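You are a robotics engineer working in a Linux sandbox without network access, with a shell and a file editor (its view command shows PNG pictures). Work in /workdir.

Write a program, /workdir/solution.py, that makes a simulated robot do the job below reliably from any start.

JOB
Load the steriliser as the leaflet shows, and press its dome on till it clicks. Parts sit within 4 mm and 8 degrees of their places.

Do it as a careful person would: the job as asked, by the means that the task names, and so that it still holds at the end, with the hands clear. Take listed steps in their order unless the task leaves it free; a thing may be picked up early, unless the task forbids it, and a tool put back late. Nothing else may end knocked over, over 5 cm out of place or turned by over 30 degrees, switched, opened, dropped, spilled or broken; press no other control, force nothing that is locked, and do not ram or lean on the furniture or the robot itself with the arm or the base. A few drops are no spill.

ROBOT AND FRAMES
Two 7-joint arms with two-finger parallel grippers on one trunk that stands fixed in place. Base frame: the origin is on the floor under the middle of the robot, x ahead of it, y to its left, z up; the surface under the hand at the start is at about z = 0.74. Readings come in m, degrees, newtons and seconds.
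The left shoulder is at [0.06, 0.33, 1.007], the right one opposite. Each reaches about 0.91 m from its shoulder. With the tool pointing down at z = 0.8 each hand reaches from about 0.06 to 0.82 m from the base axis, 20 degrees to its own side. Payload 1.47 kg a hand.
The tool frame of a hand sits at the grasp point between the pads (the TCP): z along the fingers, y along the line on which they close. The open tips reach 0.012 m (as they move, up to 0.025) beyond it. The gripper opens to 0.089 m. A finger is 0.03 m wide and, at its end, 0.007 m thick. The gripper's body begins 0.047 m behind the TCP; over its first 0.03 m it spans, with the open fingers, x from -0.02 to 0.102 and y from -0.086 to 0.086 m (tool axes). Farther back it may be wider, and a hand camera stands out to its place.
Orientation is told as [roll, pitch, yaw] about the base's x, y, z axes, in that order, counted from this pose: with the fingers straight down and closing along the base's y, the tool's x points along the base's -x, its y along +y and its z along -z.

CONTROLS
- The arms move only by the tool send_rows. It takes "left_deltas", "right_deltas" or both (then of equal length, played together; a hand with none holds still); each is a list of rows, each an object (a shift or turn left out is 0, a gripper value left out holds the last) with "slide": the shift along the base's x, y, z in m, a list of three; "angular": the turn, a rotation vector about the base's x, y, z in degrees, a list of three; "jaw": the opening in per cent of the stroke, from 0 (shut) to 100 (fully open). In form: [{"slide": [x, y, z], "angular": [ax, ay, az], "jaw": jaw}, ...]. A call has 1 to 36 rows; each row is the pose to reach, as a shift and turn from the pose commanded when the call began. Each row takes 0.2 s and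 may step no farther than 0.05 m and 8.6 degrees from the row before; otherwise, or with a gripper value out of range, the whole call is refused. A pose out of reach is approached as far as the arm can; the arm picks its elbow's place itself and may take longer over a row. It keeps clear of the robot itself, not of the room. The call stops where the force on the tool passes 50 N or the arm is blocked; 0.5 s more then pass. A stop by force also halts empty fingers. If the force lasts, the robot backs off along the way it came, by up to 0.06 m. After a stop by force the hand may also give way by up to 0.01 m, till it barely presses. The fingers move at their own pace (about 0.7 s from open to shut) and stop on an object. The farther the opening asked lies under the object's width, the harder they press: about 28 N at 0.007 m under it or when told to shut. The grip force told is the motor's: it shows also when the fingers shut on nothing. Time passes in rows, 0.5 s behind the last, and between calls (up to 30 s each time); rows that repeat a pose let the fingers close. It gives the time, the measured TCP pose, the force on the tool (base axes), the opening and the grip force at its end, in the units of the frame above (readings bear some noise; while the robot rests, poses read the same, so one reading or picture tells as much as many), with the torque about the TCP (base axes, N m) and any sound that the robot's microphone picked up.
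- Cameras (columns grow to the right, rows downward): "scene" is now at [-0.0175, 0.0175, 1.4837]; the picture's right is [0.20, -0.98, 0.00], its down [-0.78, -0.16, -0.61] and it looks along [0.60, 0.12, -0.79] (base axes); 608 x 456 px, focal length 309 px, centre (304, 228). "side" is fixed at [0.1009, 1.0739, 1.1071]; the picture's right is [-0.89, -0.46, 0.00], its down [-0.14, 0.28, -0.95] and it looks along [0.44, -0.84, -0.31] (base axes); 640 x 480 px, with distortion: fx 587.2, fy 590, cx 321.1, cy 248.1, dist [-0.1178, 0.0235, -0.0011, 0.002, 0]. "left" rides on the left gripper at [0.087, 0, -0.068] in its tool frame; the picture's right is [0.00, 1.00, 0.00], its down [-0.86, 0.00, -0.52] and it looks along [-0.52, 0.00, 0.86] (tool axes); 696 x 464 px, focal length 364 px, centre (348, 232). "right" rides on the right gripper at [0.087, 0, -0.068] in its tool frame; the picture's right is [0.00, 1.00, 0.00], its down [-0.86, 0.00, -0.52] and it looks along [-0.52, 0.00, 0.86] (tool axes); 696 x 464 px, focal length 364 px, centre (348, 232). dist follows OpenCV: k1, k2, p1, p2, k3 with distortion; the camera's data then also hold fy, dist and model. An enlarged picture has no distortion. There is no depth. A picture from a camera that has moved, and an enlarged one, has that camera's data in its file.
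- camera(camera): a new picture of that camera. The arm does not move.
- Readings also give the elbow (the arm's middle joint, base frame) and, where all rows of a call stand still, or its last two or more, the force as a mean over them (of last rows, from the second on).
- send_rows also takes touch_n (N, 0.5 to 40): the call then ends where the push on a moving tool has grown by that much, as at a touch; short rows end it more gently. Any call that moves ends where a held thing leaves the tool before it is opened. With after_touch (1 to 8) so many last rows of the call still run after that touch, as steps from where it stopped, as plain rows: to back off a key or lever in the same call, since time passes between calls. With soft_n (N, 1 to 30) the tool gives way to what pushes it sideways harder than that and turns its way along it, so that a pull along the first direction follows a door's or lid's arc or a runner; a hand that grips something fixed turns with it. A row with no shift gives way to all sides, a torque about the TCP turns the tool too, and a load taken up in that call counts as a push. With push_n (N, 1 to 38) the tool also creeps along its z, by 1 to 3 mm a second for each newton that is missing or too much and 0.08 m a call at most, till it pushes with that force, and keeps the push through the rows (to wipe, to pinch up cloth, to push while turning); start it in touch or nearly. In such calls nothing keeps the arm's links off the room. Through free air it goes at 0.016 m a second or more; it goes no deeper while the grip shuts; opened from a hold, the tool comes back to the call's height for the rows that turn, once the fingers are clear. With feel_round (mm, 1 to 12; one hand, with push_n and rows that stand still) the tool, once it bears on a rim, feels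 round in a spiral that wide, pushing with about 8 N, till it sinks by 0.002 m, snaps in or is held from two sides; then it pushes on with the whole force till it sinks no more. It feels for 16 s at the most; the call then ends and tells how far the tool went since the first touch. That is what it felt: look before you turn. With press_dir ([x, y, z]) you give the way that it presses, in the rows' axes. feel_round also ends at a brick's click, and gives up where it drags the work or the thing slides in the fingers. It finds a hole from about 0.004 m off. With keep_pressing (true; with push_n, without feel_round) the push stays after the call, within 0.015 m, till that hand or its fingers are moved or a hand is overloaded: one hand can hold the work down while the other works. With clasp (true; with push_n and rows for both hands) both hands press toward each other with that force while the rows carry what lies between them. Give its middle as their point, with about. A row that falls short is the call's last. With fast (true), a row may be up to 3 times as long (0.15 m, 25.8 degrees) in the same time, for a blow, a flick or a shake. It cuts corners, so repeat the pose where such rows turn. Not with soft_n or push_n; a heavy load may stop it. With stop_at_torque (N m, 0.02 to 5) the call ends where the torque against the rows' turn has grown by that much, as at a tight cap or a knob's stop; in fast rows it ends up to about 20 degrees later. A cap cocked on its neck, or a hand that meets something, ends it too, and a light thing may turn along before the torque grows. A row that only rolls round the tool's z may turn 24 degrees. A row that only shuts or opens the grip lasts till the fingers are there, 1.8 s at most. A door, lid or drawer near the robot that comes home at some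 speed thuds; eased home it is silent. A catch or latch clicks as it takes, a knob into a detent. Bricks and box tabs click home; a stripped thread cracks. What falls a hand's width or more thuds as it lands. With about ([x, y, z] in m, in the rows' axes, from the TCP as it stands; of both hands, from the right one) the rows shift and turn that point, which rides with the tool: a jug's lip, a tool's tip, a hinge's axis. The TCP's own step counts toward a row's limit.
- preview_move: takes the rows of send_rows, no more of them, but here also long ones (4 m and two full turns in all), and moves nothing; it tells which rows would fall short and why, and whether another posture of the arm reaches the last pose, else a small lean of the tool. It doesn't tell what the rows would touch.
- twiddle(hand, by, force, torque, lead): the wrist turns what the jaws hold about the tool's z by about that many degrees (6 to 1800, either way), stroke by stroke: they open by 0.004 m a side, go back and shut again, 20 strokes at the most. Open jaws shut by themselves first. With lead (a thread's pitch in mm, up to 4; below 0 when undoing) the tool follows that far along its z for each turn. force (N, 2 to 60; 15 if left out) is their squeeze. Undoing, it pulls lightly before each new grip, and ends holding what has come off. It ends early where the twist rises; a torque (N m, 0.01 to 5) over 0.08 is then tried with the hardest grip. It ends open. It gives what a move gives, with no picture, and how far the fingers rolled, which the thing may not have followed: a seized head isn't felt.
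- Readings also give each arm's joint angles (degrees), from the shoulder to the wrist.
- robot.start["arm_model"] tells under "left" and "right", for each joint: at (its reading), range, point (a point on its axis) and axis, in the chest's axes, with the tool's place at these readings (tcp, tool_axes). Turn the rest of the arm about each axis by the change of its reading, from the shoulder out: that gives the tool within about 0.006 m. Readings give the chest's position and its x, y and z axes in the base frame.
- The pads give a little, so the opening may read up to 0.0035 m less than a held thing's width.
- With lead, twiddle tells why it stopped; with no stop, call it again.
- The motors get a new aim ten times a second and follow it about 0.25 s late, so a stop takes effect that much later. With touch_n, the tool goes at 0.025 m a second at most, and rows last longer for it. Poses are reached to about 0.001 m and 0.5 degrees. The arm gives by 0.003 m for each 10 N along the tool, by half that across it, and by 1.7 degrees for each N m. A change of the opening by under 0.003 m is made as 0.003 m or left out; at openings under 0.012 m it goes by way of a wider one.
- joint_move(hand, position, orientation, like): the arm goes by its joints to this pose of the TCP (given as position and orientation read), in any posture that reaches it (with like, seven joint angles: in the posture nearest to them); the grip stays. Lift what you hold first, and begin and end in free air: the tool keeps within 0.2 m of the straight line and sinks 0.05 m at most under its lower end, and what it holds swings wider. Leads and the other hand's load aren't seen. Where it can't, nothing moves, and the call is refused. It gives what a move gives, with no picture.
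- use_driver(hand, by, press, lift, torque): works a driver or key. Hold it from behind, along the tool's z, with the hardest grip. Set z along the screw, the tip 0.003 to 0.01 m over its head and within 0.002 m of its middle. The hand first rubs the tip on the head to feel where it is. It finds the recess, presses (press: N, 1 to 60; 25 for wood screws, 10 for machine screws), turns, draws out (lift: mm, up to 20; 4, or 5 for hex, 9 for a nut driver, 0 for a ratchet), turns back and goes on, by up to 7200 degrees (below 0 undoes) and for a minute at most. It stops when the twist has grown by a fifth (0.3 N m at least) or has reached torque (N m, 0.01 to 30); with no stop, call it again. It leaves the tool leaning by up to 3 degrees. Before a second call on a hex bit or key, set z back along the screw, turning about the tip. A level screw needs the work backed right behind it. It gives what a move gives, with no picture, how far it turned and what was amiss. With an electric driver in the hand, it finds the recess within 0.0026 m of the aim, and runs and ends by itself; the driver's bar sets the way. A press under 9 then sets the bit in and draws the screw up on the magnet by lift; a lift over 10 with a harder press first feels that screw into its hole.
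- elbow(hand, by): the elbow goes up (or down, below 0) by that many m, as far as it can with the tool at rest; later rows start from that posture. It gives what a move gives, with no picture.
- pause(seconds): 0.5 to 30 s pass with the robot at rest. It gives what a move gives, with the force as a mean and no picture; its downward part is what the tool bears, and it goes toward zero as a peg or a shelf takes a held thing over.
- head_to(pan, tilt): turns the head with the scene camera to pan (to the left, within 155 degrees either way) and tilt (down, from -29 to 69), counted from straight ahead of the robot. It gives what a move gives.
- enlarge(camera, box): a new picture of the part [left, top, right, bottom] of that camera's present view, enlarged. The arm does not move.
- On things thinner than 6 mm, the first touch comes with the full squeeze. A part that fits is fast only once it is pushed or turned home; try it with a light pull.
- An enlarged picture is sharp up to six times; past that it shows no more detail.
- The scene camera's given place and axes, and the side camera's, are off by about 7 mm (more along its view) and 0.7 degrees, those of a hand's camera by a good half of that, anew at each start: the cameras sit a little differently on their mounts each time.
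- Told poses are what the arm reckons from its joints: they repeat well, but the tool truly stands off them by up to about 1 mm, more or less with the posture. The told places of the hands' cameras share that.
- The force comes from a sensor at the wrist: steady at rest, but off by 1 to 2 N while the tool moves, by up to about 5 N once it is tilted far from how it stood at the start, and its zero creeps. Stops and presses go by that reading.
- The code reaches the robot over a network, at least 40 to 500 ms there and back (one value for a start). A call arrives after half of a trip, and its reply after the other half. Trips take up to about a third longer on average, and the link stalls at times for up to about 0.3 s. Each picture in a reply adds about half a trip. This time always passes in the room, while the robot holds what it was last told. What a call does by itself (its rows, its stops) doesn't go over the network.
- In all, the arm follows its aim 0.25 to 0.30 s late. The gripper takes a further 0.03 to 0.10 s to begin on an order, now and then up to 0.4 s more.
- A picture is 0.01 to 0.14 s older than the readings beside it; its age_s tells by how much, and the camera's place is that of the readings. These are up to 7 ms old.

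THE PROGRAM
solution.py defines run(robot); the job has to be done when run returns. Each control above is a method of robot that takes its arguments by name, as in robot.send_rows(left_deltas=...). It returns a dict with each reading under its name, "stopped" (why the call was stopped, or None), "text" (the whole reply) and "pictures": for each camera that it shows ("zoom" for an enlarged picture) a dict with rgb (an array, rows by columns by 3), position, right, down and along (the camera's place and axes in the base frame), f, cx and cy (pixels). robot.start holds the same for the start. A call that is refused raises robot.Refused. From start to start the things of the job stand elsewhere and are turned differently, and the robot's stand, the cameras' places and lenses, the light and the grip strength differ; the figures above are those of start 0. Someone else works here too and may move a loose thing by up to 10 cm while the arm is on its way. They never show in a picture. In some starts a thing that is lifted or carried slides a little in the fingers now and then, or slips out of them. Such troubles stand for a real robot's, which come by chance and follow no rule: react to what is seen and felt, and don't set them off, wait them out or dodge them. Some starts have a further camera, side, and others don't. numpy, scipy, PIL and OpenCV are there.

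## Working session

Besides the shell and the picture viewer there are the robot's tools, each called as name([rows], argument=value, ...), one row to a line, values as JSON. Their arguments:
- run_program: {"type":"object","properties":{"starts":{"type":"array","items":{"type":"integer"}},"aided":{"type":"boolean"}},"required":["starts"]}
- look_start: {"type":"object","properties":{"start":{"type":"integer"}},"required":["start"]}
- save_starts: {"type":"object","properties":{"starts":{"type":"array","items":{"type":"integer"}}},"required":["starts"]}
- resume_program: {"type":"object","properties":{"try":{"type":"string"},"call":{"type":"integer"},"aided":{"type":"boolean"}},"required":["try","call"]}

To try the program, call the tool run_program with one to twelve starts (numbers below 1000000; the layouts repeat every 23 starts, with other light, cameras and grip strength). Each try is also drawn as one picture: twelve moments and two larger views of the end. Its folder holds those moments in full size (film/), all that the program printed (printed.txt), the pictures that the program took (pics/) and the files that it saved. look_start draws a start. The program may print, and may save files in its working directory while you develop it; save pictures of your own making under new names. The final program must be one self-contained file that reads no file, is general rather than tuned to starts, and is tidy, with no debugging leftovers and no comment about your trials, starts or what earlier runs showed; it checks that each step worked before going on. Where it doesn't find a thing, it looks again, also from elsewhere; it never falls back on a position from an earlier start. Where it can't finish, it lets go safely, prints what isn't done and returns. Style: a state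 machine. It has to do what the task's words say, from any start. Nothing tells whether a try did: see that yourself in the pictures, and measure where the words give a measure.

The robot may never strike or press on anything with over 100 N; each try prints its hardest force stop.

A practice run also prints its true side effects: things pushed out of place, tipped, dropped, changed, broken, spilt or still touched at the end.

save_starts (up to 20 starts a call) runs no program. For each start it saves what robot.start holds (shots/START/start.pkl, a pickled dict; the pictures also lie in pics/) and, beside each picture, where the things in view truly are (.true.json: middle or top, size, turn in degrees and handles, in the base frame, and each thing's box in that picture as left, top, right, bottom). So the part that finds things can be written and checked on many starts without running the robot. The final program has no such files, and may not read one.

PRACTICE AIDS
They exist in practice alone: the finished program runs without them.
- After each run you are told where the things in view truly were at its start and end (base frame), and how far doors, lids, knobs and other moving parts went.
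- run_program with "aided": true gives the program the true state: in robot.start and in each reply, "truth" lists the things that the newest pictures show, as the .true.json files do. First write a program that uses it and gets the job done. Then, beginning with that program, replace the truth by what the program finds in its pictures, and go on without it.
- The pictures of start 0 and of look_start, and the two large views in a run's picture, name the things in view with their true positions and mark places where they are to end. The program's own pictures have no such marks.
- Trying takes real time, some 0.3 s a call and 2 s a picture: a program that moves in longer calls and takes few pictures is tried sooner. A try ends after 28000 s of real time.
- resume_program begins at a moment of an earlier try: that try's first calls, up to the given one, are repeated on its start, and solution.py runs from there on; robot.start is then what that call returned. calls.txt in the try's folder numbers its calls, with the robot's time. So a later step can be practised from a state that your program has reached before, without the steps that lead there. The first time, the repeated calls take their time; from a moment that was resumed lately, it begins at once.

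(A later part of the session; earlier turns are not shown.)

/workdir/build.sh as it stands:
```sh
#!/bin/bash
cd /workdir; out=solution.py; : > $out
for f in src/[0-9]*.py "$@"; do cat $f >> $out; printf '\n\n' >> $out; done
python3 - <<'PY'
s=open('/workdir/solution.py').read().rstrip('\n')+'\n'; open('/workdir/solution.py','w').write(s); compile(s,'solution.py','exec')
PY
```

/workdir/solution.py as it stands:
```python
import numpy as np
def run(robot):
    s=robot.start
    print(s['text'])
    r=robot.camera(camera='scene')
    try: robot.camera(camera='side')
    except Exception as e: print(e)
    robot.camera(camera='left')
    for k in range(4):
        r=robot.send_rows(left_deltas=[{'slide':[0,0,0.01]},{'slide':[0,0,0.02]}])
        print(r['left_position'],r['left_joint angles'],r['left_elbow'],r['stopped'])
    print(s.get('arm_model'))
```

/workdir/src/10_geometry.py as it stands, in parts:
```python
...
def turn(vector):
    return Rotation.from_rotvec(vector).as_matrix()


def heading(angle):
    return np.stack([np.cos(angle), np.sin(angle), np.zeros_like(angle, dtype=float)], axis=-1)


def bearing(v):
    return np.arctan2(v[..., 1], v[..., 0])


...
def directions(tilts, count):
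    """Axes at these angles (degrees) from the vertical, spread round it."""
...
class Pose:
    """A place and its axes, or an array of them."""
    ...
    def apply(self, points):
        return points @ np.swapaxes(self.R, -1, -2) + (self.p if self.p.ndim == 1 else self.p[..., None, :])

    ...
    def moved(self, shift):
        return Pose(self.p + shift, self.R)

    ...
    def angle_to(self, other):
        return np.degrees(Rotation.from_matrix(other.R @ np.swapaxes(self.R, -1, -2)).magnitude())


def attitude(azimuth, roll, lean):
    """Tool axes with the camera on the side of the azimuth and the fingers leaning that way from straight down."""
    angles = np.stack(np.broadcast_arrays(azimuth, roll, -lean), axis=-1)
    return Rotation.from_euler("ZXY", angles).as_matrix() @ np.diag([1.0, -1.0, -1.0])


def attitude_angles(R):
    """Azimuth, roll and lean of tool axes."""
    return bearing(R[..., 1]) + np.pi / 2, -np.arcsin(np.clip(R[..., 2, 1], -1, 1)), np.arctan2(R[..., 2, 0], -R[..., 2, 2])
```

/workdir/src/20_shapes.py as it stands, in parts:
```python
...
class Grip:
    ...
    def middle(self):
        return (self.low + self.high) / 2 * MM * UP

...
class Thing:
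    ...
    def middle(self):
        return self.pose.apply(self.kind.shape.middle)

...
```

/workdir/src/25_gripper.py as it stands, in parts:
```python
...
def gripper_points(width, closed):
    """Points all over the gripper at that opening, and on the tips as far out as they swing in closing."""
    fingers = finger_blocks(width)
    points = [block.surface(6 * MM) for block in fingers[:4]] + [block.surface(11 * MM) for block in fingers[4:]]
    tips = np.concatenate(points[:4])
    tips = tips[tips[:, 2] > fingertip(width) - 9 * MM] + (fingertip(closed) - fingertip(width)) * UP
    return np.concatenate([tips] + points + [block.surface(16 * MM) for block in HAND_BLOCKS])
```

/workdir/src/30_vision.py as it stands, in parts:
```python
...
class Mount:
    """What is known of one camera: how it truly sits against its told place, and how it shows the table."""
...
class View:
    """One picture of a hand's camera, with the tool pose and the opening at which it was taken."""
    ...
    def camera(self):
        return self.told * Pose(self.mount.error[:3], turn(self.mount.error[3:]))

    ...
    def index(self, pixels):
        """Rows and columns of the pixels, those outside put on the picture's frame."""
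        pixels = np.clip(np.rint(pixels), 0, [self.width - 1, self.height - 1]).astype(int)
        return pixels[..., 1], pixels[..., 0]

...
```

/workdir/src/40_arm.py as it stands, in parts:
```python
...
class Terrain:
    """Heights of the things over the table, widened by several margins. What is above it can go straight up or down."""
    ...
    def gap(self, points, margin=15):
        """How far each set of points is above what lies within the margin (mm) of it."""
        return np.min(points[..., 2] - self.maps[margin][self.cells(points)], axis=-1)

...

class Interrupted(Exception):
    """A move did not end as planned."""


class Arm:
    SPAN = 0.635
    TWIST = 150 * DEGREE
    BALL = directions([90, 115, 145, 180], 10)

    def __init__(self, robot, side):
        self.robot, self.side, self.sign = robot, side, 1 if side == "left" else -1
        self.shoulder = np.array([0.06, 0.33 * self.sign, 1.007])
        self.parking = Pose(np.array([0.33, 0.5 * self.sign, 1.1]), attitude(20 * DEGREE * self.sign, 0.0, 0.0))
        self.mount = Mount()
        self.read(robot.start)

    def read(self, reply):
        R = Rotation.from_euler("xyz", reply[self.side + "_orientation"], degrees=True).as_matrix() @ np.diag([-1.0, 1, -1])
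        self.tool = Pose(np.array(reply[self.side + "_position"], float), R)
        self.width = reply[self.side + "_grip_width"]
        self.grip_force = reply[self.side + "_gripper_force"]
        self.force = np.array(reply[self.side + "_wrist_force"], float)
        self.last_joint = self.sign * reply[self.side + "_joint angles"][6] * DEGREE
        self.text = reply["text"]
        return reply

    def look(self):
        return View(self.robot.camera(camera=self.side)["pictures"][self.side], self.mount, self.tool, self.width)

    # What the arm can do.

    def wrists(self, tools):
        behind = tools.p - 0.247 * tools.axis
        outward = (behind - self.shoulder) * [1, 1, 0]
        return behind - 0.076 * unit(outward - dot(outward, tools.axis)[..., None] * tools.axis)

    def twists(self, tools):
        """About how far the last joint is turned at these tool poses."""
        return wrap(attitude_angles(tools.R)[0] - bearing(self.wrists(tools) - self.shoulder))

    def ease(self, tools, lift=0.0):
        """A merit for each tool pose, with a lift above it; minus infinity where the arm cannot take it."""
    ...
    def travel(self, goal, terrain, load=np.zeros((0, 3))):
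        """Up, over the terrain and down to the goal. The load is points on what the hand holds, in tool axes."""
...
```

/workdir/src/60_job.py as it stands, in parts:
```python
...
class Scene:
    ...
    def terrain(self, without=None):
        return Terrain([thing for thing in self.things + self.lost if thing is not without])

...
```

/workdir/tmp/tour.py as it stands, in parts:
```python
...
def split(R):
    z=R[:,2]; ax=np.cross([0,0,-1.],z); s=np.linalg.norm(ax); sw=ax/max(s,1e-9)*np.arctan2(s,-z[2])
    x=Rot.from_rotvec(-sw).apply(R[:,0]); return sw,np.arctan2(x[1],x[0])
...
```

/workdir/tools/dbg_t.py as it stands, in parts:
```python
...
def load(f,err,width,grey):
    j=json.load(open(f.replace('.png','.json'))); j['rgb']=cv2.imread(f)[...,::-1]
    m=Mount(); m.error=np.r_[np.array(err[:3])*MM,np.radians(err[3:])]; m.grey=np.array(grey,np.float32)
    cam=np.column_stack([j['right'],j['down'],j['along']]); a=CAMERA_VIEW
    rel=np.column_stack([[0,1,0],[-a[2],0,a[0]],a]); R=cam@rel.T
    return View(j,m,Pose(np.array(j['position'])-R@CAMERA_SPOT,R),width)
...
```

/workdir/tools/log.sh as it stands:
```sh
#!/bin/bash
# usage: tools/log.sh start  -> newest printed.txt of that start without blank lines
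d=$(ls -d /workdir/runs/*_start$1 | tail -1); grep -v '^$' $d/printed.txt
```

View /workdir/tmp/m.png

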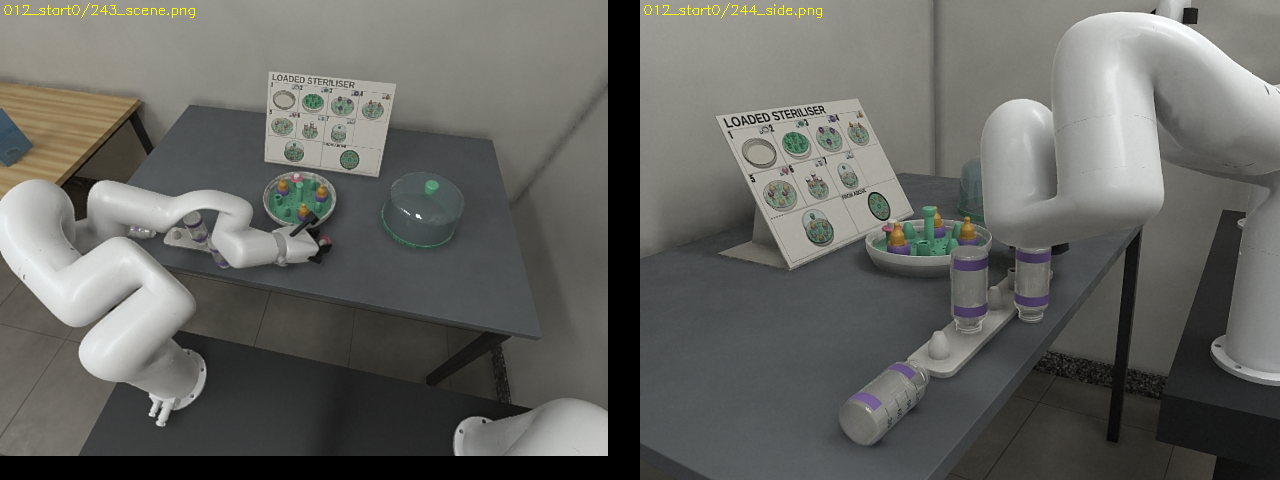

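```bash
cd /workdir
cat > tmp/ikexp.py <<'EOF'
import pickle
def run(robot):
    rng=np.random.default_rng(int(robot.start['left_position'][0]*1e4))
    log=[]
    class Spy:
        start=robot.start; Refused=robot.Refused
        def send_rows(s,**kw):
            r=robot.send_rows(**kw); log.append(('rows',kw,{k:v for k,v in r.items() if k!='pictures'})); return r
    L,R=Arm(Spy(),'left'),Arm(Spy(),'right')
    ter=Terrain([],floor=0.9)
    for arm,other in ((L,R),(R,L)):
        try: other.travel(other.parking,Terrain([],floor=1.0))
        except Interrupted as e: print('park',e)
        n=0
        for _ in range(400):
            if n>=14: break
            p=np.array([rng.uniform(.36,.68),arm.sign*rng.uniform(-0.05,0.6),rng.uniform(.95,1.0)])
            pose=Pose(p,attitude(rng.uniform(-np.pi,np.pi),0.0,rng.choice([0,0,20,40,55,-30])*DEGREE))
            if not np.isfinite(arm.ease(pose)): continue
            n+=1
            try: arm.travel(pose,ter)
            except Interrupted as e: print('travel',e)
            r=log[-1][2]; s=arm.side
            print(s[0],p.round(2),np.degrees(attitude_angles(pose.R)).round(),r[s+'_joint angles'],r[s+'_elbow'])
            if n>7:
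                r=robot.elbow(hand=s,by=0.3); log.append(('elbow',{'hand':s},{k:v for k,v in r.items() if k!='pictures'})); arm.read(r)
                print('     elbow',r[s+'_joint angles'],r[s+'_elbow'],r['stopped'],r['time_s'])
    pickle.dump((robot.start['arm_model'],{k:v for k,v in robot.start.items() if k!='pictures'},log),open('trace.pkl','wb'))
    print(list(log[-1][2].keys())); print(r['text'][-400:])
    print('\n'*3000)
EOF
./build.sh tmp/ikexp.py
```

```text
(no output)
```

run_program(starts=[0,1])

```text
start 0: the program ran to its end; ended at 163 s after 60 calls; force stops 0; side effects: none; picture: runs/013_start0/film.png
truly, at the start (base frame, m): steriliser base middle [0.634, 0.176, 0.761], turned 57.0 degrees; peg rack middle [0.652, 0.513, 0.779], turned -158.0 degrees; upturned bottle middle [0.414, 0.637, 0.765], turned -180.0 degrees; bottle collar middle [0.35, 0.238, 0.75], turned 72.0 degrees; latex teat middle [0.459, -0.075, 0.759], turned -162.0 degrees; upturned bottle middle [0.425, 0.428, 0.806], turned -65.0 degrees; bottle collar middle [0.4, 0.033, 0.75], turned 27.0 degrees; latex teat middle [0.366, -0.238, 0.759], turned -18.0 degrees; upturned bottle middle [0.37, 0.337, 0.796], turned -156.0 degrees; bottle collar middle [0.443, -0.245, 0.75], turned -83.0 degrees; latex teat middle [0.479, -0.381, 0.759], turned -117.0 degrees; soother middle [0.425, 0.264, 0.776], turned -90.0 degrees; soother middle [0.492, 0.065, 0.754], turned -97.0 degrees; steriliser dome middle [0.646, -0.201, 0.819], turned 85.0 degrees; draining board middle [0.425, 0.35, 0.76], turned -90.0 degrees
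truly, at the end (base frame, m): steriliser base middle [0.634, 0.176, 0.761], turned 57.0 degrees; peg rack middle [0.652, 0.513, 0.779], turned -158.0 degrees; upturned bottle middle [0.414, 0.637, 0.765], turned -180.0 degrees; bottle collar middle [0.35, 0.238, 0.75], turned 72.0 degrees; latex teat middle [0.459, -0.075, 0.759], turned -162.0 degrees; upturned bottle middle [0.425, 0.428, 0.806], turned -65.0 degrees; bottle collar middle [0.4, 0.033, 0.75], turned 27.0 degrees; latex teat middle [0.366, -0.238, 0.759], turned -18.0 degrees; upturned bottle middle [0.37, 0.337, 0.796], turned -156.0 degrees; bottle collar middle [0.443, -0.245, 0.75], turned -83.0 degrees; latex teat middle [0.479, -0.381, 0.759], turned -117.0 degrees; soother middle [0.425, 0.264, 0.776], turned -90.0 degrees; soother middle [0.492, 0.065, 0.754], turned -97.0 degrees; steriliser dome middle [0.646, -0.201, 0.819], turned 85.0 degrees; draining board middle [0.425, 0.35, 0.76], turned -90.0 degrees

start 1: the program ran to its end; ended at 169 s after 46 calls; force stops 0; side effects: none; picture: runs/013_start1/film.png
truly, at the start (base frame, m): steriliser base middle [0.639, 0.047, 0.761], turned -81.0 degrees; peg rack middle [0.649, 0.346, 0.779], turned 1.0 degrees; upturned bottle middle [0.545, 0.497, 0.796], turned -8.0 degrees; bottle collar middle [0.437, -0.076, 0.75], turned -161.0 degrees; latex teat middle [0.496, -0.425, 0.759], turned -51.0 degrees; upturned bottle middle [0.334, 0.292, 0.796], turned 74.0 degrees; bottle collar middle [0.362, -0.093, 0.75], turned -132.0 degrees; latex teat middle [0.503, -0.489, 0.759], turned 149.0 degrees; upturned bottle middle [0.398, 0.01, 0.796], turned -55.0 degrees; bottle collar middle [0.47, -0.279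, 0.75], turned 39.0 degrees; latex teat middle [0.494, -0.157, 0.759], turned 99.0 degrees; soother middle [0.465, 0.237, 0.759], turned -40.0 degrees; soother middle [0.468, 0.357, 0.759], turned -98.0 degrees; steriliser dome middle [0.68, -0.255, 0.819], turned -104.0 degrees; draining board middle [0.425, 0.25, 0.76], turned -90.0 degrees
truly, at the end (base frame, m): steriliser base middle [0.639, 0.047, 0.761], turned -81.0 degrees; peg rack middle [0.649, 0.346, 0.779], turned 1.0 degrees; upturned bottle middle [0.545, 0.497, 0.796], turned -8.0 degrees; bottle collar middle [0.437, -0.076, 0.75], turned -161.0 degrees; latex teat middle [0.496, -0.425, 0.759], turned -51.0 degrees; upturned bottle middle [0.334, 0.292, 0.796], turned 74.0 degrees; bottle collar middle [0.362, -0.093, 0.75], turned -132.0 degrees; latex teat middle [0.503, -0.489, 0.759], turned 149.0 degrees; upturned bottle middle [0.398, 0.01, 0.796], turned -55.0 degrees; bottle collar middle [0.47, -0.279, 0.75], turned 39.0 degrees; latex teat middle [0.494, -0.157, 0.759], turned 99.0 degrees; soother middle [0.465, 0.237, 0.759], turned -40.0 degrees; soother middle [0.468, 0.357, 0.759], turned -98.0 degrees; steriliser dome middle [0.68, -0.255, 0.819], turned -104.0 degrees; draining board middle [0.425, 0.25, 0.76], turned -90.0 degrees
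```

```bash
cd /workdir && tools/log.sh 0 | cut -c1-200; tools/log.sh 1 | head -44| cut -c1-200; ls runs/013_start0
```

```text
l [0.42 0.07 0.96] [39. -0. 55.] [-18.4, 15.2, 84.2, 126.7, -66.2, 87.2, 133.7] [0.1539, 0.3059, 1.2881]
l [0.54 0.24 0.97] [229.  -0.  40.] [-53.0, 82.6, 104.8, 84.7, -41.7, 106.5, -85.1] [0.274, 0.53, 1.0579]
l [0.4  0.27 0.96] [214.   0.  20.] [-74.9, 83.0, 115.3, 124.9, -49.0, 106.1, -86.3] [0.1811, 0.5957, 1.0649]
l [0.38 0.02 0.96] [222.  -0.  55.] [-44.5, 91.3, 101.4, 113.0, -35.5, 80.1, -69.0] [0.305, 0.4991, 1.011]
l [0.51 0.03 0.98] [254.  -0.   0.] [-28.7, 52.7, 92.8, 95.0, -52.9, 89.0, -39.1] [0.288, 0.3949, 1.187]
l [0.39 0.09 0.95] [215.  -0. -30.] [-47.1, 47.2, 114.5, 134.0, -67.8, 93.1, -52.7] [0.2308, 0.444, 1.2218]
l [0.47 0.16 0.99] [-78.   0. -30.] [-26.8, 36.4, 80.8, 96.4, -45.9, 108.1, -18.8] [0.245, 0.3651, 1.2378]
l [0.66 0.51 0.97] [100.  -0.  40.] [-28.6, 41.4, 41.4, 72.4, -63.4, 92.7, 115.8] [0.273, 0.406, 1.2008]
     elbow [-11.4, 35.3, 12.4, 74.1, -47.1, 82.8, 110.4] [0.2691, 0.3611, 1.2161] None 39.9
l [0.43 0.43 0.96] [111.  -0.  55.] [-3.2, 3.6, 14.6, 124.2, -45.0, 90.0, 138.3] [0.1291, 0.3209, 1.296]
     elbow [-3.3, 3.7, 14.6, 124.1, -44.9, 90.0, 138.3] [0.1298, 0.321, 1.296] None 42.9
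l [0.37 0.22 0.97] [-74.  -0.  40.] [64.3, -77.4, -63.4, 158.8, -38.6, 53.0, -36.1] [-0.0191, 0.6031, 1.094]
     elbow [11.9, -39.0, -13.2, 159.0, 38.4, 52.7, -95.0] [-0.0789, 0.372, 1.267] None 51.8
l [0.57 0.22 0.96] [-72.  -0.   0.] [11.4, 9.6, 0.9, 105.8, 0.0, 64.8, -59.0] [0.1591, 0.309, 1.287]
     elbow [11.4, 9.5, 0.8, 106.1, 0.0, 64.6, -59.1] [0.158, 0.309, 1.2869] None 54.9
l [0.66 0.38 0.99] [75. -0. 55.] [15.7, 21.3, -4.2, 98.9, -58.5, 69.8, 113.4] [0.2109, 0.292, 1.261]
     elbow [15.7, 21.3, -4.2, 99.0, -58.6, 69.8, 113.4] [0.2101, 0.292, 1.2611] None 61.4
l [ 0.43 -0.01  0.96] [258.  -0.   0.] [46.7, 6.0, -4.2, 111.1, 0.2, 62.7, -59.6] [0.1199, 0.272, 1.2929]
     elbow [46.7, 6.1, -4.2, 111.2, 0.3, 62.6, -59.5] [0.1199, 0.272, 1.2929] None 69.2
l [0.54 0.06 0.99] [212.  -0.  20.] [26.9, 24.2, -5.6, 81.0, 18.3, 87.4, -129.1] [0.2121, 0.2591, 1.2531]
     elbow [27.0, 24.2, -5.7, 81.1, 18.2, 87.3, -129.0] [0.2121, 0.2581, 1.2532] None 72.5
r [ 0.66 -0.48  0.95] [252.  -0.  55.] [-9.5, 47.4, 24.6, 65.5, -64.4, 103.0, 124.6] [0.3081, -0.3491, 1.17]
r [ 0.59 -0.37  0.97] [60. -0. 20.] [-53.1, 8.4, 44.2, 111.7, 15.4, 55.9, -78.0] [0.137, -0.3719, 1.2912]
r [ 0.55 -0.27  0.96] [64.  0. 20.] [-48.2, -1.2, 47.9, 122.3, 24.2, 52.0, -77.5] [0.1091, -0.3261, 1.3009]
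r [ 0.47 -0.44  0.96] [251.   0.  40.] [-100.6, -71.0, 79.1, 120.7, 30.7, 73.9, 71.2] [0.1611, -0.0699, 1.1121]
r [ 0.41 -0.05  0.96] [122.  -0.   0.] [-21.1, -4.8, 58.5, 121.6, 4.6, 61.1, -86.9] [0.079, -0.289, 1.3009]
r [ 0.54 -0.11  1.  ] [24. -0. 55.] [-35.8, -12.5, 68.2, 130.5, 128.6, -0.4, -114.4] [0.053, -0.2649, 1.2969]
travel the arm does not reach its pose
r [ 0.44 -0.03  0.96] [-89.  -0.  55.] [-109.2, -68.1, 126.5, 45.4, 175.0, -94.7, -77.1] [0.1929, -0.0761, 1.0869]
travel the arm does not reach its pose
r [ 0.67 -0.14  1.  ] [88. -0.  0.] [-149.7, -29.2, 175.1, 73.7, 175.5, -53.8, -175.2] [0.225, -0.239, 1.2369]
     elbow [-149.6, -29.1, 175.1, 73.8, 175.5, -53.8, -175.2] [0.225, -0.239, 1.2369] None 125.6
r [ 0.46 -0.18  0.97] [268.  -0.  55.] [-116.8, -61.3, 126.8, 63.6, 174.8, -94.6, -68.1] [0.2201, -0.1062, 1.12]
     elbow [-116.9, -61.3, 126.9, 63.6, 174.7, -94.6, -68.1] [0.2201, -0.1062, 1.12] None 131.1
travel the arm does not reach its pose
r [ 0.53 -0.44  0.96] [117.  -0.   0.] [-58.7, 82.4, 116.4, 107.4, 103.4, -94.5, -175.0] [0.25, -0.5509, 1.069]
     elbow [-58.7, 82.4, 116.4, 107.4, 103.4, -94.5, -175.0] [0.25, -0.5509, 1.069] None 139.7
travel the arm does not reach its pose
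r [ 0.64 -0.57  0.95] [119.  -0.   0.] [-58.7, 82.4, 116.2, 107.8, 103.2, -94.5, -175.3] [0.2488, -0.551, 1.0692]
     elbow [-58.7, 82.4, 116.2, 107.8, 103.2, -94.5, -175.3] [0.2488, -0.551, 1.0692] None 143.8
travel the arm does not reach its pose
r [ 0.59 -0.51  0.99] [198.  -0.   0.] [-16.9, 58.1, 6.7, 26.7, 171.2, -95.8, -67.5] [0.326, -0.405, 1.117]
     elbow [-16.9, 58.1, 6.7, 26.8, 171.2, -95.8, -67.5] [0.326, -0.4049, 1.1181] None 154.5
r [ 0.55 -0.4   0.95] [-26.  -0.   0.] [-31.1, 41.7, 43.6, 70.4, 152.0, -78.2, -143.1] [0.2699, -0.4141, 1.2013]
     elbow [-26.1, 39.4, 33.3, 69.5, 159.0, -76.8, -147.5] [0.2703, -0.4009, 1.206] None 159.4
r [ 0.47 -0.29  0.98] [264.  -0.   0.] [-13.7, 18.5, 25.1, 92.8, 172.0, -70.3, -71.2] [0.199, -0.3411, 1.2699]
     elbow [-13.8, 18.6, 25.1, 92.9, 172.0, -70.2, -71.2] [0.2001, -0.3411, 1.2699] None 163.3
['stopped', 'text', 'time_s', 'left_position', 'left_orientation', 'left_wrist_force', 'left_wrist_torque', 'left_grip_width', 'left_gripper_force', 'left_joint angles', 'left_elbow', 'right_position'
0, 0.1]
right_wrist_torque: [0.01, -0.01, 0.0]
right_grip_width: 0.0887
right_gripper_force: 0.0
right_joint angles: [-13.8, 18.6, 25.1, 92.9, 172.0, -70.2, -71.2]
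right_elbow: [0.2001, -0.3411, 1.2699]
right hand out of reach, approached as far as the arm can: row 1
chest position: [-0.0, -0.0001, 1.0071]
chest axes: [[1.0, 0.0, 0.0], [0.0, 1.0, 0.0], [0.0, 0.0, 1.0]]
head pan, tilt: [11.6, 52.5]
l [0.5  0.25 0.98] [242.  -0.   0.] [42.2, -5.5, -30.6, 120.1, -3.0, 64.7, -105.4] [0.0909, 0.338, 1.303]
l [0.39 0.16 1.  ] [-11.  -0.   0.] [37.5, -20.1, -8.3, 132.0, -3.3, 67.8, 20.0] [0.0231, 0.368, 1.3]
l [0.62 0.22 1.  ] [-67.  -0.   0.] [25.8, 20.5, -18.0, 86.4, 6.4, 74.5, -60.1] [0.2019, 0.2801, 1.264]
l [0.52 0.45 0.97] [99. -0.  0.] [21.7, 1.9, -37.1, 114.7, 1.4, 64.0, 82.7] [0.1201, 0.34, 1.2979]
l [0.6  0.23 0.98] [226.  -0.   0.] [25.1, 14.8, -16.9, 96.6, 4.5, 69.2, -127.1] [0.1779, 0.291, 1.2769]
l [0.6  0.28 0.95] [-42.  -0.  55.] [16.1, 0.2, -20.1, 133.0, 87.8, 36.0, -117.8] [0.113, 0.333, 1.2999]
l [0.62 0.   0.97] [-71.   0.  55.] [30.2, 18.4, -9.6, 107.9, 78.7, 42.3, -107.0] [0.1871, 0.2661, 1.2691]
l [0.41 0.31 0.99] [104.  -0.   0.] [22.2, -25.8, -16.4, 136.9, -7.9, 68.1, 114.0] [-0.01, 0.375, 1.2929]
     elbow [22.2, -25.7, -16.4, 136.8, -8.0, 68.2, 113.9] [-0.01, 0.375, 1.2929] None 48.6
l [0.63 0.59 0.99] [-20.  -0.  40.] [11.4, 22.2, -51.4, 103.2, 64.8, 55.4, -90.9] [0.2061, 0.342, 1.2662]
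     elbow [4.3, 19.3, -42.0, 103.8, 61.0, 52.0, -89.5] [0.1961, 0.3551, 1.271] None 55.1
l [0.42 0.02 0.99] [-74.   0.  55.] [41.6, -17.9, -9.1, 145.2, 78.5, 31.3, -105.3] [0.035, 0.363, 1.302]
     elbow [41.5, -17.9, -9.1, 145.3, 78.5, 31.3, -105.4] [0.035, 0.363, 1.302] None 60.8
l [0.52 0.47 0.99] [135.  -0.  55.] [-131.3, -75.9, 86.4, 81.5, 21.3, 102.6, 92.1] [0.286, 0.152, 1.081]
     elbow [-162.1, -33.4, 156.8, 80.6, -28.1, 105.7, 130.9] [0.2579, 0.288, 1.2249] None 72.8
l [0.62 0.36 0.97] [43. -0.  0.] [-151.1, -21.7, 141.1, 93.8, 14.1, 69.6, 30.3] [0.204, 0.288, 1.2639]
     elbow [-162.8, -19.2, 155.6, 93.9, 8.2, 68.7, 34.3] [0.201, 0.3089, 1.2679] None 78.4
l [0.57 0.01 0.99] [-7. -0. 55.] [-115.1, -7.4, 147.4, 121.5, -86.7, 17.6, 104.9] [0.12, 0.2679, 1.2917]
     elbow [-115.1, -7.4, 147.4, 121.5, -86.4, 17.6, 104.7] [0.12, 0.2679, 1.2917] None 83.3
l [0.62 0.15 0.99] [47. -0.  0.] [-136.5, -28.0, 145.9, 81.0, 15.5, 76.0, 56.4] [0.208, 0.2302, 1.245]
     elbow [-149.7, -25.0, 163.9, 81.5, 6.8, 74.6, 61.2] [0.2141, 0.2569, 1.2512] None 88.3
r [0.39 0.04 0.99] [-67.  -0.   0.] [22.5, 3.6, 26.5, 109.4, -1.6, 67.4, 116.5] [0.1119, -0.2828, 1.296]
r [ 0.55 -0.5   0.97] [103.  -0.   0.] [-3.8, 8.9, -16.1, 106.3, 2.8, 65.3, -124.0] [0.154, -0.351, 1.289]
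r [ 0.53 -0.31  0.98] [71. -0. 20.] [3.2, -4.6, -9.0, 122.3, 21.5, 59.5, -87.4] [0.089, -0.3371, 1.303]
r [ 0.55 -0.1   1.  ] [-53.   0.  20.] [9.1, 12.4, 27.5, 99.8, -27.3, 71.5, 98.8] [0.163, -0.289, 1.2828]
r [ 0.65 -0.56  0.96] [50. -0.  0.] [-28.2, 34.9, 11.0, 69.5, -6.0, 76.2, -68.4] [0.2501, -0.4201, 1.2179]
r [ 0.54 -0.05  0.97] [263.  -0.   0.] [20.5, 17.3, 11.0, 94.3, -3.6, 68.7, 129.7] [0.1838, -0.2729, 1.2709]
r [ 0.53 -0.54  1.  ] [61. -0. 40.] [9.0, 18.8, -56.8, 102.7, 53.1, 87.0, -122.6] [0.1869, -0.354, 1.275]
r [ 0.68 -0.46  0.99] [-13.  -0.   0.] [20.5, 45.1, -57.0, 66.1, 36.7, 86.3, -17.0] [0.289, -0.292, 1.1941]
     elbow [5.0, 35.6, -26.5, 67.7, 15.3, 80.3, -6.9] [0.2701, -0.3351, 1.2179] None 134.2
r [ 0.56 -0.3   0.97] [-25.   0. -30.] [13.0, 32.8, -22.2, 73.8, 20.5, 104.6, 16.1] [0.2591, -0.3041, 1.227]
     elbow [12.9, 32.9, -22.2, 73.7, 20.5, 104.6, 16.0] [0.2592, -0.3049, 1.2269] None 137.7
r [ 0.39 -0.13  0.98] [-30.  -0. -30.] [32.0, -2.5, -13.7, 118.6, 21.6, 84.9, 42.9] [0.0991, -0.32, 1.302]
     elbow [31.9, -2.4, -13.8, 118.5, 21.7, 85.0, 42.8] [0.0991, -0.32, 1.302] None 141.0
r [ 0.52 -0.32  0.98] [54.  0. 20.] [34.8, -13.0, -38.7, 130.3, 11.5, 49.5, -64.9] [0.0572, -0.372, 1.3019]
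     elbow [34.7, -13.1, -38.6, 130.3, 11.4, 49.4, -64.7] [0.0572, -0.372, 1.3019] None 146.4
r [0.55 0.01 0.96] [35. -0.  0.] [48.9, 26.6, -18.5, 84.1, 8.8, 70.3, -6.3] [0.1879, -0.209, 1.2471]
     elbow [48.8, 26.4, -18.5, 84.4, 8.9, 70.0, -6.4] [0.1879, -0.209, 1.2471] None 150.3
r [ 0.41 -0.14  0.96] [156.  -0.  40.] [29.1, 11.5, -16.7, 107.3, 25.1, 95.9, -149.7] [0.1609, -0.291, 1.2841]
     elbow [29.1, 11.6, -16.7, 107.3, 25.1, 95.9, -149.7] [0.1619, -0.2911, 1.2839] None 156.7
r [ 0.63 -0.6   0.99] [241.  -0.  20.] [-17.4, 36.1, -0.2, 64.4, -19.6, 84.0, 103.9] [0.265, -0.3949, 1.2129]
     elbow [-17.4, 36.0, -0.2, 64.6, -19.7, 83.9, 103.8] [0.2651, -0.394, 1.2129] None 168.4
['stopped', 'text', 'time_s', 'left_position', 'left_orientation', 'left_wrist_force', 'left_wrist_torque', 'left_grip_width', 'left_gripper_force', 'left_joint angles', 'left_elbow', 'right_position'
0.3, -0.7]
calls.txt
film
film.png
pics
printed.txt
solution.py
trace.pkl
```

```bash
cd /workdir && cp -r src tmp/src_ctx2 && python3 - <<'EOF'
s=open('src/40_arm.py').read()
head=s[:s.index('class Interrupted')]
new='''class Interrupted(Exception):
    """A move did not end as planned."""


def about_y(angle):
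    return turn(angle[..., None] * [0.0, 1.0, 0.0])


def about_z(angle):
    return turn(angle[..., None] * UP)


class Arm:
    """One arm. Its joints turn in turn about z and y; the left arm's readings count the turns about z backwards."""
    UPPER_ARM, FOREARM, HAND = np.array([[0.0525, 0, 0.293], [-0.0775, 0, 0.3425], [-0.076, 0, 0.247]])
    SPAN = 0.637
    BALL = directions([90, 115, 145, 180], 10)
    FLIP = np.diag([-1.0, 1, -1])

    def __init__(self, robot, side):
        self.robot, self.side = robot, side
        sign = 1 if side == "left" else -1
        self.senses = np.resize([-sign, 1], 7)
        self.shoulder = np.array([0.06, 0.33 * sign, 1.007])
        self.parking = Pose(np.array([0.33, 0.5 * sign, 1.1]), attitude(20 * DEGREE * sign, 0.0, 0.0))
        self.mount = Mount()
        self.read(robot.start)

    def read(self, reply):
        R = Rotation.from_euler("xyz", reply[self.side + "_orientation"], degrees=True).as_matrix() @ self.FLIP
        self.tool = Pose(np.array(reply[self.side + "_position"], float), R)
        self.joints = self.senses * np.radians(reply[self.side + "_joint angles"])
        self.width = reply[self.side + "_grip_width"]
        self.grip_force = reply[self.side + "_gripper_force"]
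        self.force = np.array(reply[self.side + "_wrist_force"], float)
        self.text = reply["text"]
        return reply

    def look(self):
        return View(self.robot.camera(camera=self.side)["pictures"][self.side], self.mount, self.tool, self.width)

    # What the arm can do.

    def links(self, joints):
        """The poses of the forearm (at the wrist) and of the tool, for an array of postures."""
        q = joints.T
        upper = about_z(q[0]) @ about_y(q[1]) @ about_z(q[2])
        lower = upper @ about_y(q[3])
        forearm = Pose(self.shoulder + upper @ self.UPPER_ARM + lower @ self.FOREARM, lower @ about_z(q[4]))
        hand = forearm.R @ about_y(q[5])
        return forearm, Pose(forearm.p + hand @ self.HAND, hand @ about_z(q[6] + np.pi))

    def postures(self, tools, lift=0.0, step=10, near=None):
        """For an array of tool poses, the least strained postures with the elbow up, and their strains.

        Each turn of the last joint fixes the wrist and so the forearm; the right turn sets the wrist's hinge square to it.
        """
        last = np.radians(np.arange(-160, 161, step))
        x, y, z = (tools.R[:, None, :, k] for k in range(3))
        cosine, sine = np.cos(last)[:, None], np.sin(last)[:, None]
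        offset, hinge = cosine * x - sine * y, -sine * x - cosine * y
        wrist = tools.p[:, None] - self.HAND[2] * z + self.HAND[0] * offset - self.shoulder
        level, height = np.hypot(wrist[..., 0], wrist[..., 1]), wrist[..., 2]
        (a, a_angle), (b, b_angle) = ((np.linalg.norm(v), np.arctan2(v[0], v[2])) for v in (self.UPPER_ARM, self.FOREARM))
        bend = np.arccos(np.clip((level ** 2 + height ** 2 - a * a - b * b) / (2 * a * b), -1, 1))
        first = bearing(wrist)
        second = np.arctan2(level, height) - np.arctan2(b * np.sin(bend), a + b * np.cos(bend)) - a_angle
        fourth = bend + a_angle - b_angle
        outward, pitch = heading(first), (second + fourth)[..., None]
        forearm, under = np.sin(pitch) * outward + np.cos(pitch) * UP, np.cos(pitch) * outward - np.sin(pitch) * UP
        fifth = np.arctan2(-dot(hinge, under), dot(hinge, np.cross(UP, outward)))
        sixth = np.arctan2(dot(forearm, offset), dot(forearm, z))
        joints = np.stack(np.broadcast_arrays(first, second, 0.0, fourth, fifth, sixth, last), axis=-1)
        askew = np.maximum(np.abs(dot(forearm, hinge)) / DEGREE - 0.65 * step, 0)
        span = np.hypot(level, np.maximum(np.abs(height), height + lift))
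        strain = ((last / (150 * DEGREE)) ** 2 + (fifth / (90 * DEGREE)) ** 2 + (np.maximum(span - 0.56, 0) / 0.07) ** 2
                  + (np.maximum(30 * DEGREE - sixth, 0) / (30 * DEGREE)) ** 2 + askew ** 2)
        strain[(askew > 4) | (span > self.SPAN) | (level < 0.2) | (wrist[..., 0] < 0.12) | (fourth > 165 * DEGREE)
               | (np.abs(fifth) > 140 * DEGREE) | (sixth < -70 * DEGREE) | (sixth > 160 * DEGREE)] += 1000
        best = np.argmin(strain + (0 if near is None else 4 * np.sum((joints - near) ** 2, axis=-1)), axis=1)
        rows = np.arange(len(best))
        return joints[rows, best], np.where(strain[rows, best] < 1000, strain[rows, best], np.inf)

    def posture(self, tool, near=None):
        return self.postures(tool[None], step=1, near=near)[0][0]

    @staticmethod
    def poise(tools):
        """A merit for the attitude of each tool pose; minus infinity where it leans too far."""
        _, roll, lean = attitude_angles(tools.R)
        possible = (lean > -46 * DEGREE) & (lean < 64 * DEGREE) & (np.abs(roll) < 22 * DEGREE)
        strain = (lean / np.where(lean > 0, 38 * DEGREE, 28 * DEGREE)) ** 2 + (roll / (12 * DEGREE)) ** 2
        return np.where(possible, -strain, -np.inf)

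    def body(self, joints, points, tools=None):
        """Points on the gripper (given in tool axes), the wrist and the forearm, for an array of postures."""
        forearm, reached = self.links(joints)
        tools = tools or reached
        balls = [(tools.p - back * tools.axis, 0.052) for back in (0.19, 0.23, 0.27)]
        balls += [(forearm.p + side * width * forearm.R[..., 1] - back * forearm.axis, 0.05)
                  for back, width in ((0, 0.055), (0.07, 0.055), (0.14, 0.04), (0.21, 0.015)) for side in (-1, 0, 1)]
        return np.concatenate([tools.apply(points)] + [middle[:, None] + r * self.BALL for middle, r in balls], axis=1)

    # Moving.

    def send(self, rows, **options):
        return self.read(self.robot.send_rows(**{self.side + "_deltas": rows}, **options))["stopped"]

    def follow(self, poses, touch=None):
        """Goes through the poses, a row each. Tells whether a touch ended the move."""
        start = self.tool
        while poses:
            part, poses = poses[:36], poses[36:]
            rows = [{"slide": (pose.p - start.p).tolist(),
                     "angular": Rotation.from_matrix(pose.R @ start.R.T).as_rotvec(degrees=True).tolist()} for pose in part]
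            stopped = self.send(rows, **({"touch_n": touch} if touch else {}))
            if stopped and "as much as was asked" in stopped:
                return True
            if stopped:
                raise Interrupted(stopped)
            start = part[-1]
        return False

    @staticmethod
    def paced(path, step):
        """Poses along a path (an array of poses), no more than a step or six degrees apart."""
        effort = np.hypot(np.linalg.norm(np.diff(path.p, axis=0), axis=1) / step, path[:-1].angle_to(path[1:]) / 6.5)
        effort = np.concatenate([[0], np.cumsum(effort + 1e-6)])
        marks = np.linspace(0, effort[-1], int(effort[-1]) + 2)[1:]
        places = np.column_stack([np.interp(marks, effort, column) for column in path.p.T])
        return [Pose(p, R) for p, R in zip(places, Slerp(effort, Rotation.from_matrix(path.R))(marks).as_matrix())]

    def glide(self, goal, step=0.02, touch=None):
        return self.follow(self.paced(Pose(np.array([self.tool.p, goal.p]), np.array([self.tool.R, goal.R])), step), touch)

    def settle(self, goal):
        """Makes up what the arm fell short of a goal."""
        for _ in range(3):
            miss, askew = np.linalg.norm(goal.p - self.tool.p), self.tool.angle_to(goal)
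            if miss < 0.7 * MM and askew < 0.4:
                return
            self.glide(goal)
        if np.linalg.norm(goal.p - self.tool.p) > 2.5 * MM or self.tool.angle_to(goal) > 2:
            raise Interrupted("the arm does not reach its pose")

    def shaft(self, tool, joints, height):
        """Tool poses from this one straight up to the height, drawn in where the arm would not reach."""
        rises = np.linspace(0, max(height - tool.p[2], 0), 20)[:, None] * UP
        wrists = self.links(joints[None])[0].p - self.shoulder + rises
        span = max(self.SPAN, np.linalg.norm(wrists[0]))
        allowed = np.sqrt(span ** 2 - np.minimum(wrists[:, 2], 0.55) ** 2)
        drawn = np.minimum(allowed / np.hypot(wrists[:, 0], wrists[:, 1]) - 1, 0)[:, None] * wrists * [1, 1, 0]
        return Pose(tool.p + rises + drawn, np.tile(tool.R, (20, 1, 1)))

    def swing_to(self, goal, joints):
        """Moves the joints evenly to that posture, in stretches short enough to keep near the planned way."""
        count = int(np.abs(joints - self.joints)[:6].max() / (60 * DEGREE)) + 1
        stops = np.linspace(self.joints, joints, count + 1)[1:]
        for tool, like in zip([*self.links(stops)[1][:-1], goal], stops):
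            orientation = Rotation.from_matrix(tool.R @ self.FLIP).as_euler("xyz", degrees=True)
            try:
                reply = self.robot.joint_move(hand=self.side, position=tool.p.tolist(), orientation=orientation.tolist(),
                                              like=np.degrees(self.senses * like).tolist())
            except self.robot.Refused as refusal:
                raise Interrupted(str(refusal)) from None
            if self.read(reply)["stopped"]:
                raise Interrupted(reply["stopped"])

    def travel(self, goal, terrain, over=0.0, load=np.zeros((0, 3))):
        """Up, across the terrain and down to that far over the goal. The load is points on what the hand holds."""
        points = np.concatenate([gripper_points(round(self.width, 3), round(self.width, 3)), load])
        final = self.posture(goal)
        goal = goal.moved(over * UP)
        final = self.posture(goal, near=final)
        for height in np.arange(min(self.tool.p[2], goal.p[2]), 1.3, 0.015):
            ascent, descent = self.shaft(self.tool, self.joints, height), self.shaft(goal, final, height)
            start = self.joints + self.posture(ascent[-1], self.joints) - self.posture(self.tool, self.joints)
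            end = self.posture(descent[-1], near=final)
            if terrain.gap(self.body(np.linspace(start, end, 60), points)).min() > 0.02:
                break
        else:
            raise Interrupted("there is no clear way")
        if height > self.tool.p[2] + 3 * MM:
            self.follow(self.paced(ascent, 0.03))
        self.swing_to(descent[-1], end)
        if height > goal.p[2] + MM:
            self.follow(self.paced(descent[::-1], 0.03))
        if np.linalg.norm(goal.p - self.tool.p) > 4 * MM or self.tool.angle_to(goal) > 2:
            self.settle(goal)

    def holds(self, grip):
        return self.grip_force > (1.5 if grip.soft else 10) and self.width < grip.width + 3 * MM

    def set_jaw(self, width):
        self.send([{"jaw": float(np.clip(100 * width / STROKE, 0, 100))}])
'''
open('src/40_arm.py','w').write(head+new)
EOF
cat > tmp/fkcheck.py <<'EOF'
import sys,pickle,time; sys.path.insert(0,'/workdir')
from solution import *
for st in (0,1):
    model,start,log=pickle.load(open(f'runs/013_start{st}/trace.pkl','rb'))
    class R: pass
    R.start=start
    for side in('left','right'):
        a=Arm(R,side); e=[];d=[]
        for _,kw,r in log:
            a.read(r); t=a.links(a.joints[None])[1][0]; e.append([np.linalg.norm(t.p-a.tool.p)*1e3,t.angle_to(a.tool)])
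            q,s=a.postures(a.tool[None],step=1); t=a.links(q)[1][0]
            if np.isfinite(s[0]): d.append([np.linalg.norm(t.p-a.tool.p)*1e3,t.angle_to(a.tool)])
        print(side,np.max(e,axis=0),np.max(d,axis=0),len(d),len(e))
n=20000; rng=np.random.default_rng(0)
tools=Pose(rng.uniform([.35,-.5,.78],[.7,.1,.95],(n,3)),attitude(rng.uniform(-3,3,n),0.0,rng.uniform(-.7,1,n)))
t=time.time(); q,s=a.postures(tools); print(time.time()-t,np.isfinite(s).mean())
t=time.time(); T=a.links(q)[1]; print(time.time()-t); ok=np.isfinite(s); print(np.percentile(np.linalg.norm(T.p-tools.p,axis=1)[ok]*1e3,[50,90,100]),np.percentile(T.angle_to(tools)[ok],[50,90,100]))
EOF
./build.sh && python3 tmp/fkcheck.py
```

```text
left [1.18275111 0.1777115 ] [12.03348438  3.56841057] 59 60
right [0.88368423 0.17491461] [2.69856601 0.72581772] 60 60
left [1.01720858 0.18077854] [3.34716246 1.72600758] 46 46
right [1.01629566 0.1740856 ] [2.39807246 0.64639452] 46 46
0.3768136501312256 0.87235
0.013999223709106445
[ 8.82734001 23.13862861 45.94595214] [ 2.98010589  6.08924637 10.55216856]
```

```bash
cd /workdir && cat > tmp/ikexp.py <<'EOF'
def run(robot):
    rng=np.random.default_rng(int(robot.start['left_position'][0]*1e4))
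    T=[0,0]
    class Spy:
        start=robot.start; Refused=robot.Refused
        def send_rows(s,**kw):
            r=robot.send_rows(**kw); T[0]=r['time_s']; T[1]=r; return r
        def joint_move(s,**kw):
            r=robot.joint_move(**kw); h=kw['hand']
            before=np.array(T[1][h+'_joint angles']) if T[1] else 0
            print('     jm dt %.1f'%(r['time_s']-T[0]),'maxdq %.0f'%np.abs(np.array(kw['like'])-before).max(),'off like',(np.array(r[h+'_joint angles'])-kw['like']).round().astype(int),'miss %.1f'%(1e3*np.linalg.norm(np.array(r[h+'_position'])-kw['position'])),r['stopped'] or '',[l for l in r['text'].split('\n') if ':' not in l][:2])
            T[0]=r['time_s']; T[1]=r; return r
    L,R=Arm(Spy(),'left'),Arm(Spy(),'right')
    ter=Terrain([],floor=0.87)
    for arm,other in ((L,R),(R,L)):
        try: other.travel(other.parking,Terrain([],floor=1.0))
        except Interrupted as e: print('park',e)
        n=0
        for _ in range(400):
            if n>=12: break
            p=np.array([rng.uniform(.36,.68),-arm.senses[0]*rng.uniform(-0.05,0.6),rng.uniform(.94,.97)])
            pose=Pose(p,attitude(rng.uniform(-np.pi,np.pi),0.0,rng.choice([0,20,40,55,55,-30])*DEGREE))
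            q,s=arm.postures(pose[None],0.1)
            if not np.isfinite(s[0]): continue
            n+=1
            try:
                arm.travel(pose,ter,over=0.075); q1=arm.joints; arm.glide(pose); q2=arm.joints; arm.glide(pose.moved(.05*UP))
            except Interrupted as e: print('travel',e)
            print(arm.side[0],p.round(2),np.degrees(attitude_angles(pose.R)).round(),np.degrees(q[0]).round().astype(int),'got',np.degrees(q2).round().astype(int),'wrist off %.0f'%(1e3*np.linalg.norm(arm.links(q)[0].p-arm.links(q2[None])[0].p)))
    print('\n'*3000)
EOF
./build.sh tmp/ikexp.py
```

```text
(no output)
```

run_program(starts=[0], aided=true)

```text
start 0: the program ran to its end; ended at 174 s after 87 calls; force stops 0; side effects: none; picture: runs/014_start0/film.png
truly, at the start (base frame, m): steriliser base middle [0.634, 0.176, 0.761], turned 57.0 degrees; peg rack middle [0.652, 0.513, 0.779], turned -158.0 degrees; upturned bottle middle [0.414, 0.637, 0.765], turned -180.0 degrees; bottle collar middle [0.35, 0.238, 0.75], turned 72.0 degrees; latex teat middle [0.459, -0.075, 0.759], turned -162.0 degrees; upturned bottle middle [0.425, 0.428, 0.806], turned -65.0 degrees; bottle collar middle [0.4, 0.033, 0.75], turned 27.0 degrees; latex teat middle [0.366, -0.238, 0.759], turned -18.0 degrees; upturned bottle middle [0.37, 0.337, 0.796], turned -156.0 degrees; bottle collar middle [0.443, -0.245, 0.75], turned -83.0 degrees; latex teat middle [0.479, -0.381, 0.759], turned -117.0 degrees; soother middle [0.425, 0.264, 0.776], turned -90.0 degrees; soother middle [0.492, 0.065, 0.754], turned -97.0 degrees; steriliser dome middle [0.646, -0.201, 0.819], turned 85.0 degrees; draining board middle [0.425, 0.35, 0.76],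 turned -90.0 degrees
truly, at the end (base frame, m): steriliser base middle [0.634, 0.176, 0.761], turned 57.0 degrees; peg rack middle [0.652, 0.513, 0.779], turned -158.0 degrees; upturned bottle middle [0.414, 0.637, 0.765], turned -180.0 degrees; bottle collar middle [0.35, 0.238, 0.75], turned 72.0 degrees; latex teat middle [0.459, -0.075, 0.759], turned -162.0 degrees; upturned bottle middle [0.425, 0.428, 0.806], turned -65.0 degrees; bottle collar middle [0.4, 0.033, 0.75], turned 27.0 degrees; latex teat middle [0.366, -0.238, 0.759], turned -18.0 degrees; upturned bottle middle [0.37, 0.337, 0.796], turned -156.0 degrees; bottle collar middle [0.443, -0.245, 0.75], turned -83.0 degrees; latex teat middle [0.479, -0.381, 0.759], turned -117.0 degrees; soother middle [0.425, 0.264, 0.776], turned -90.0 degrees; soother middle [0.492, 0.065, 0.754], turned -97.0 degrees; steriliser dome middle [0.646, -0.201, 0.819], turned 85.0 degrees; draining board middle [0.425, 0.35, 0.76], turned -90.0 degrees
```

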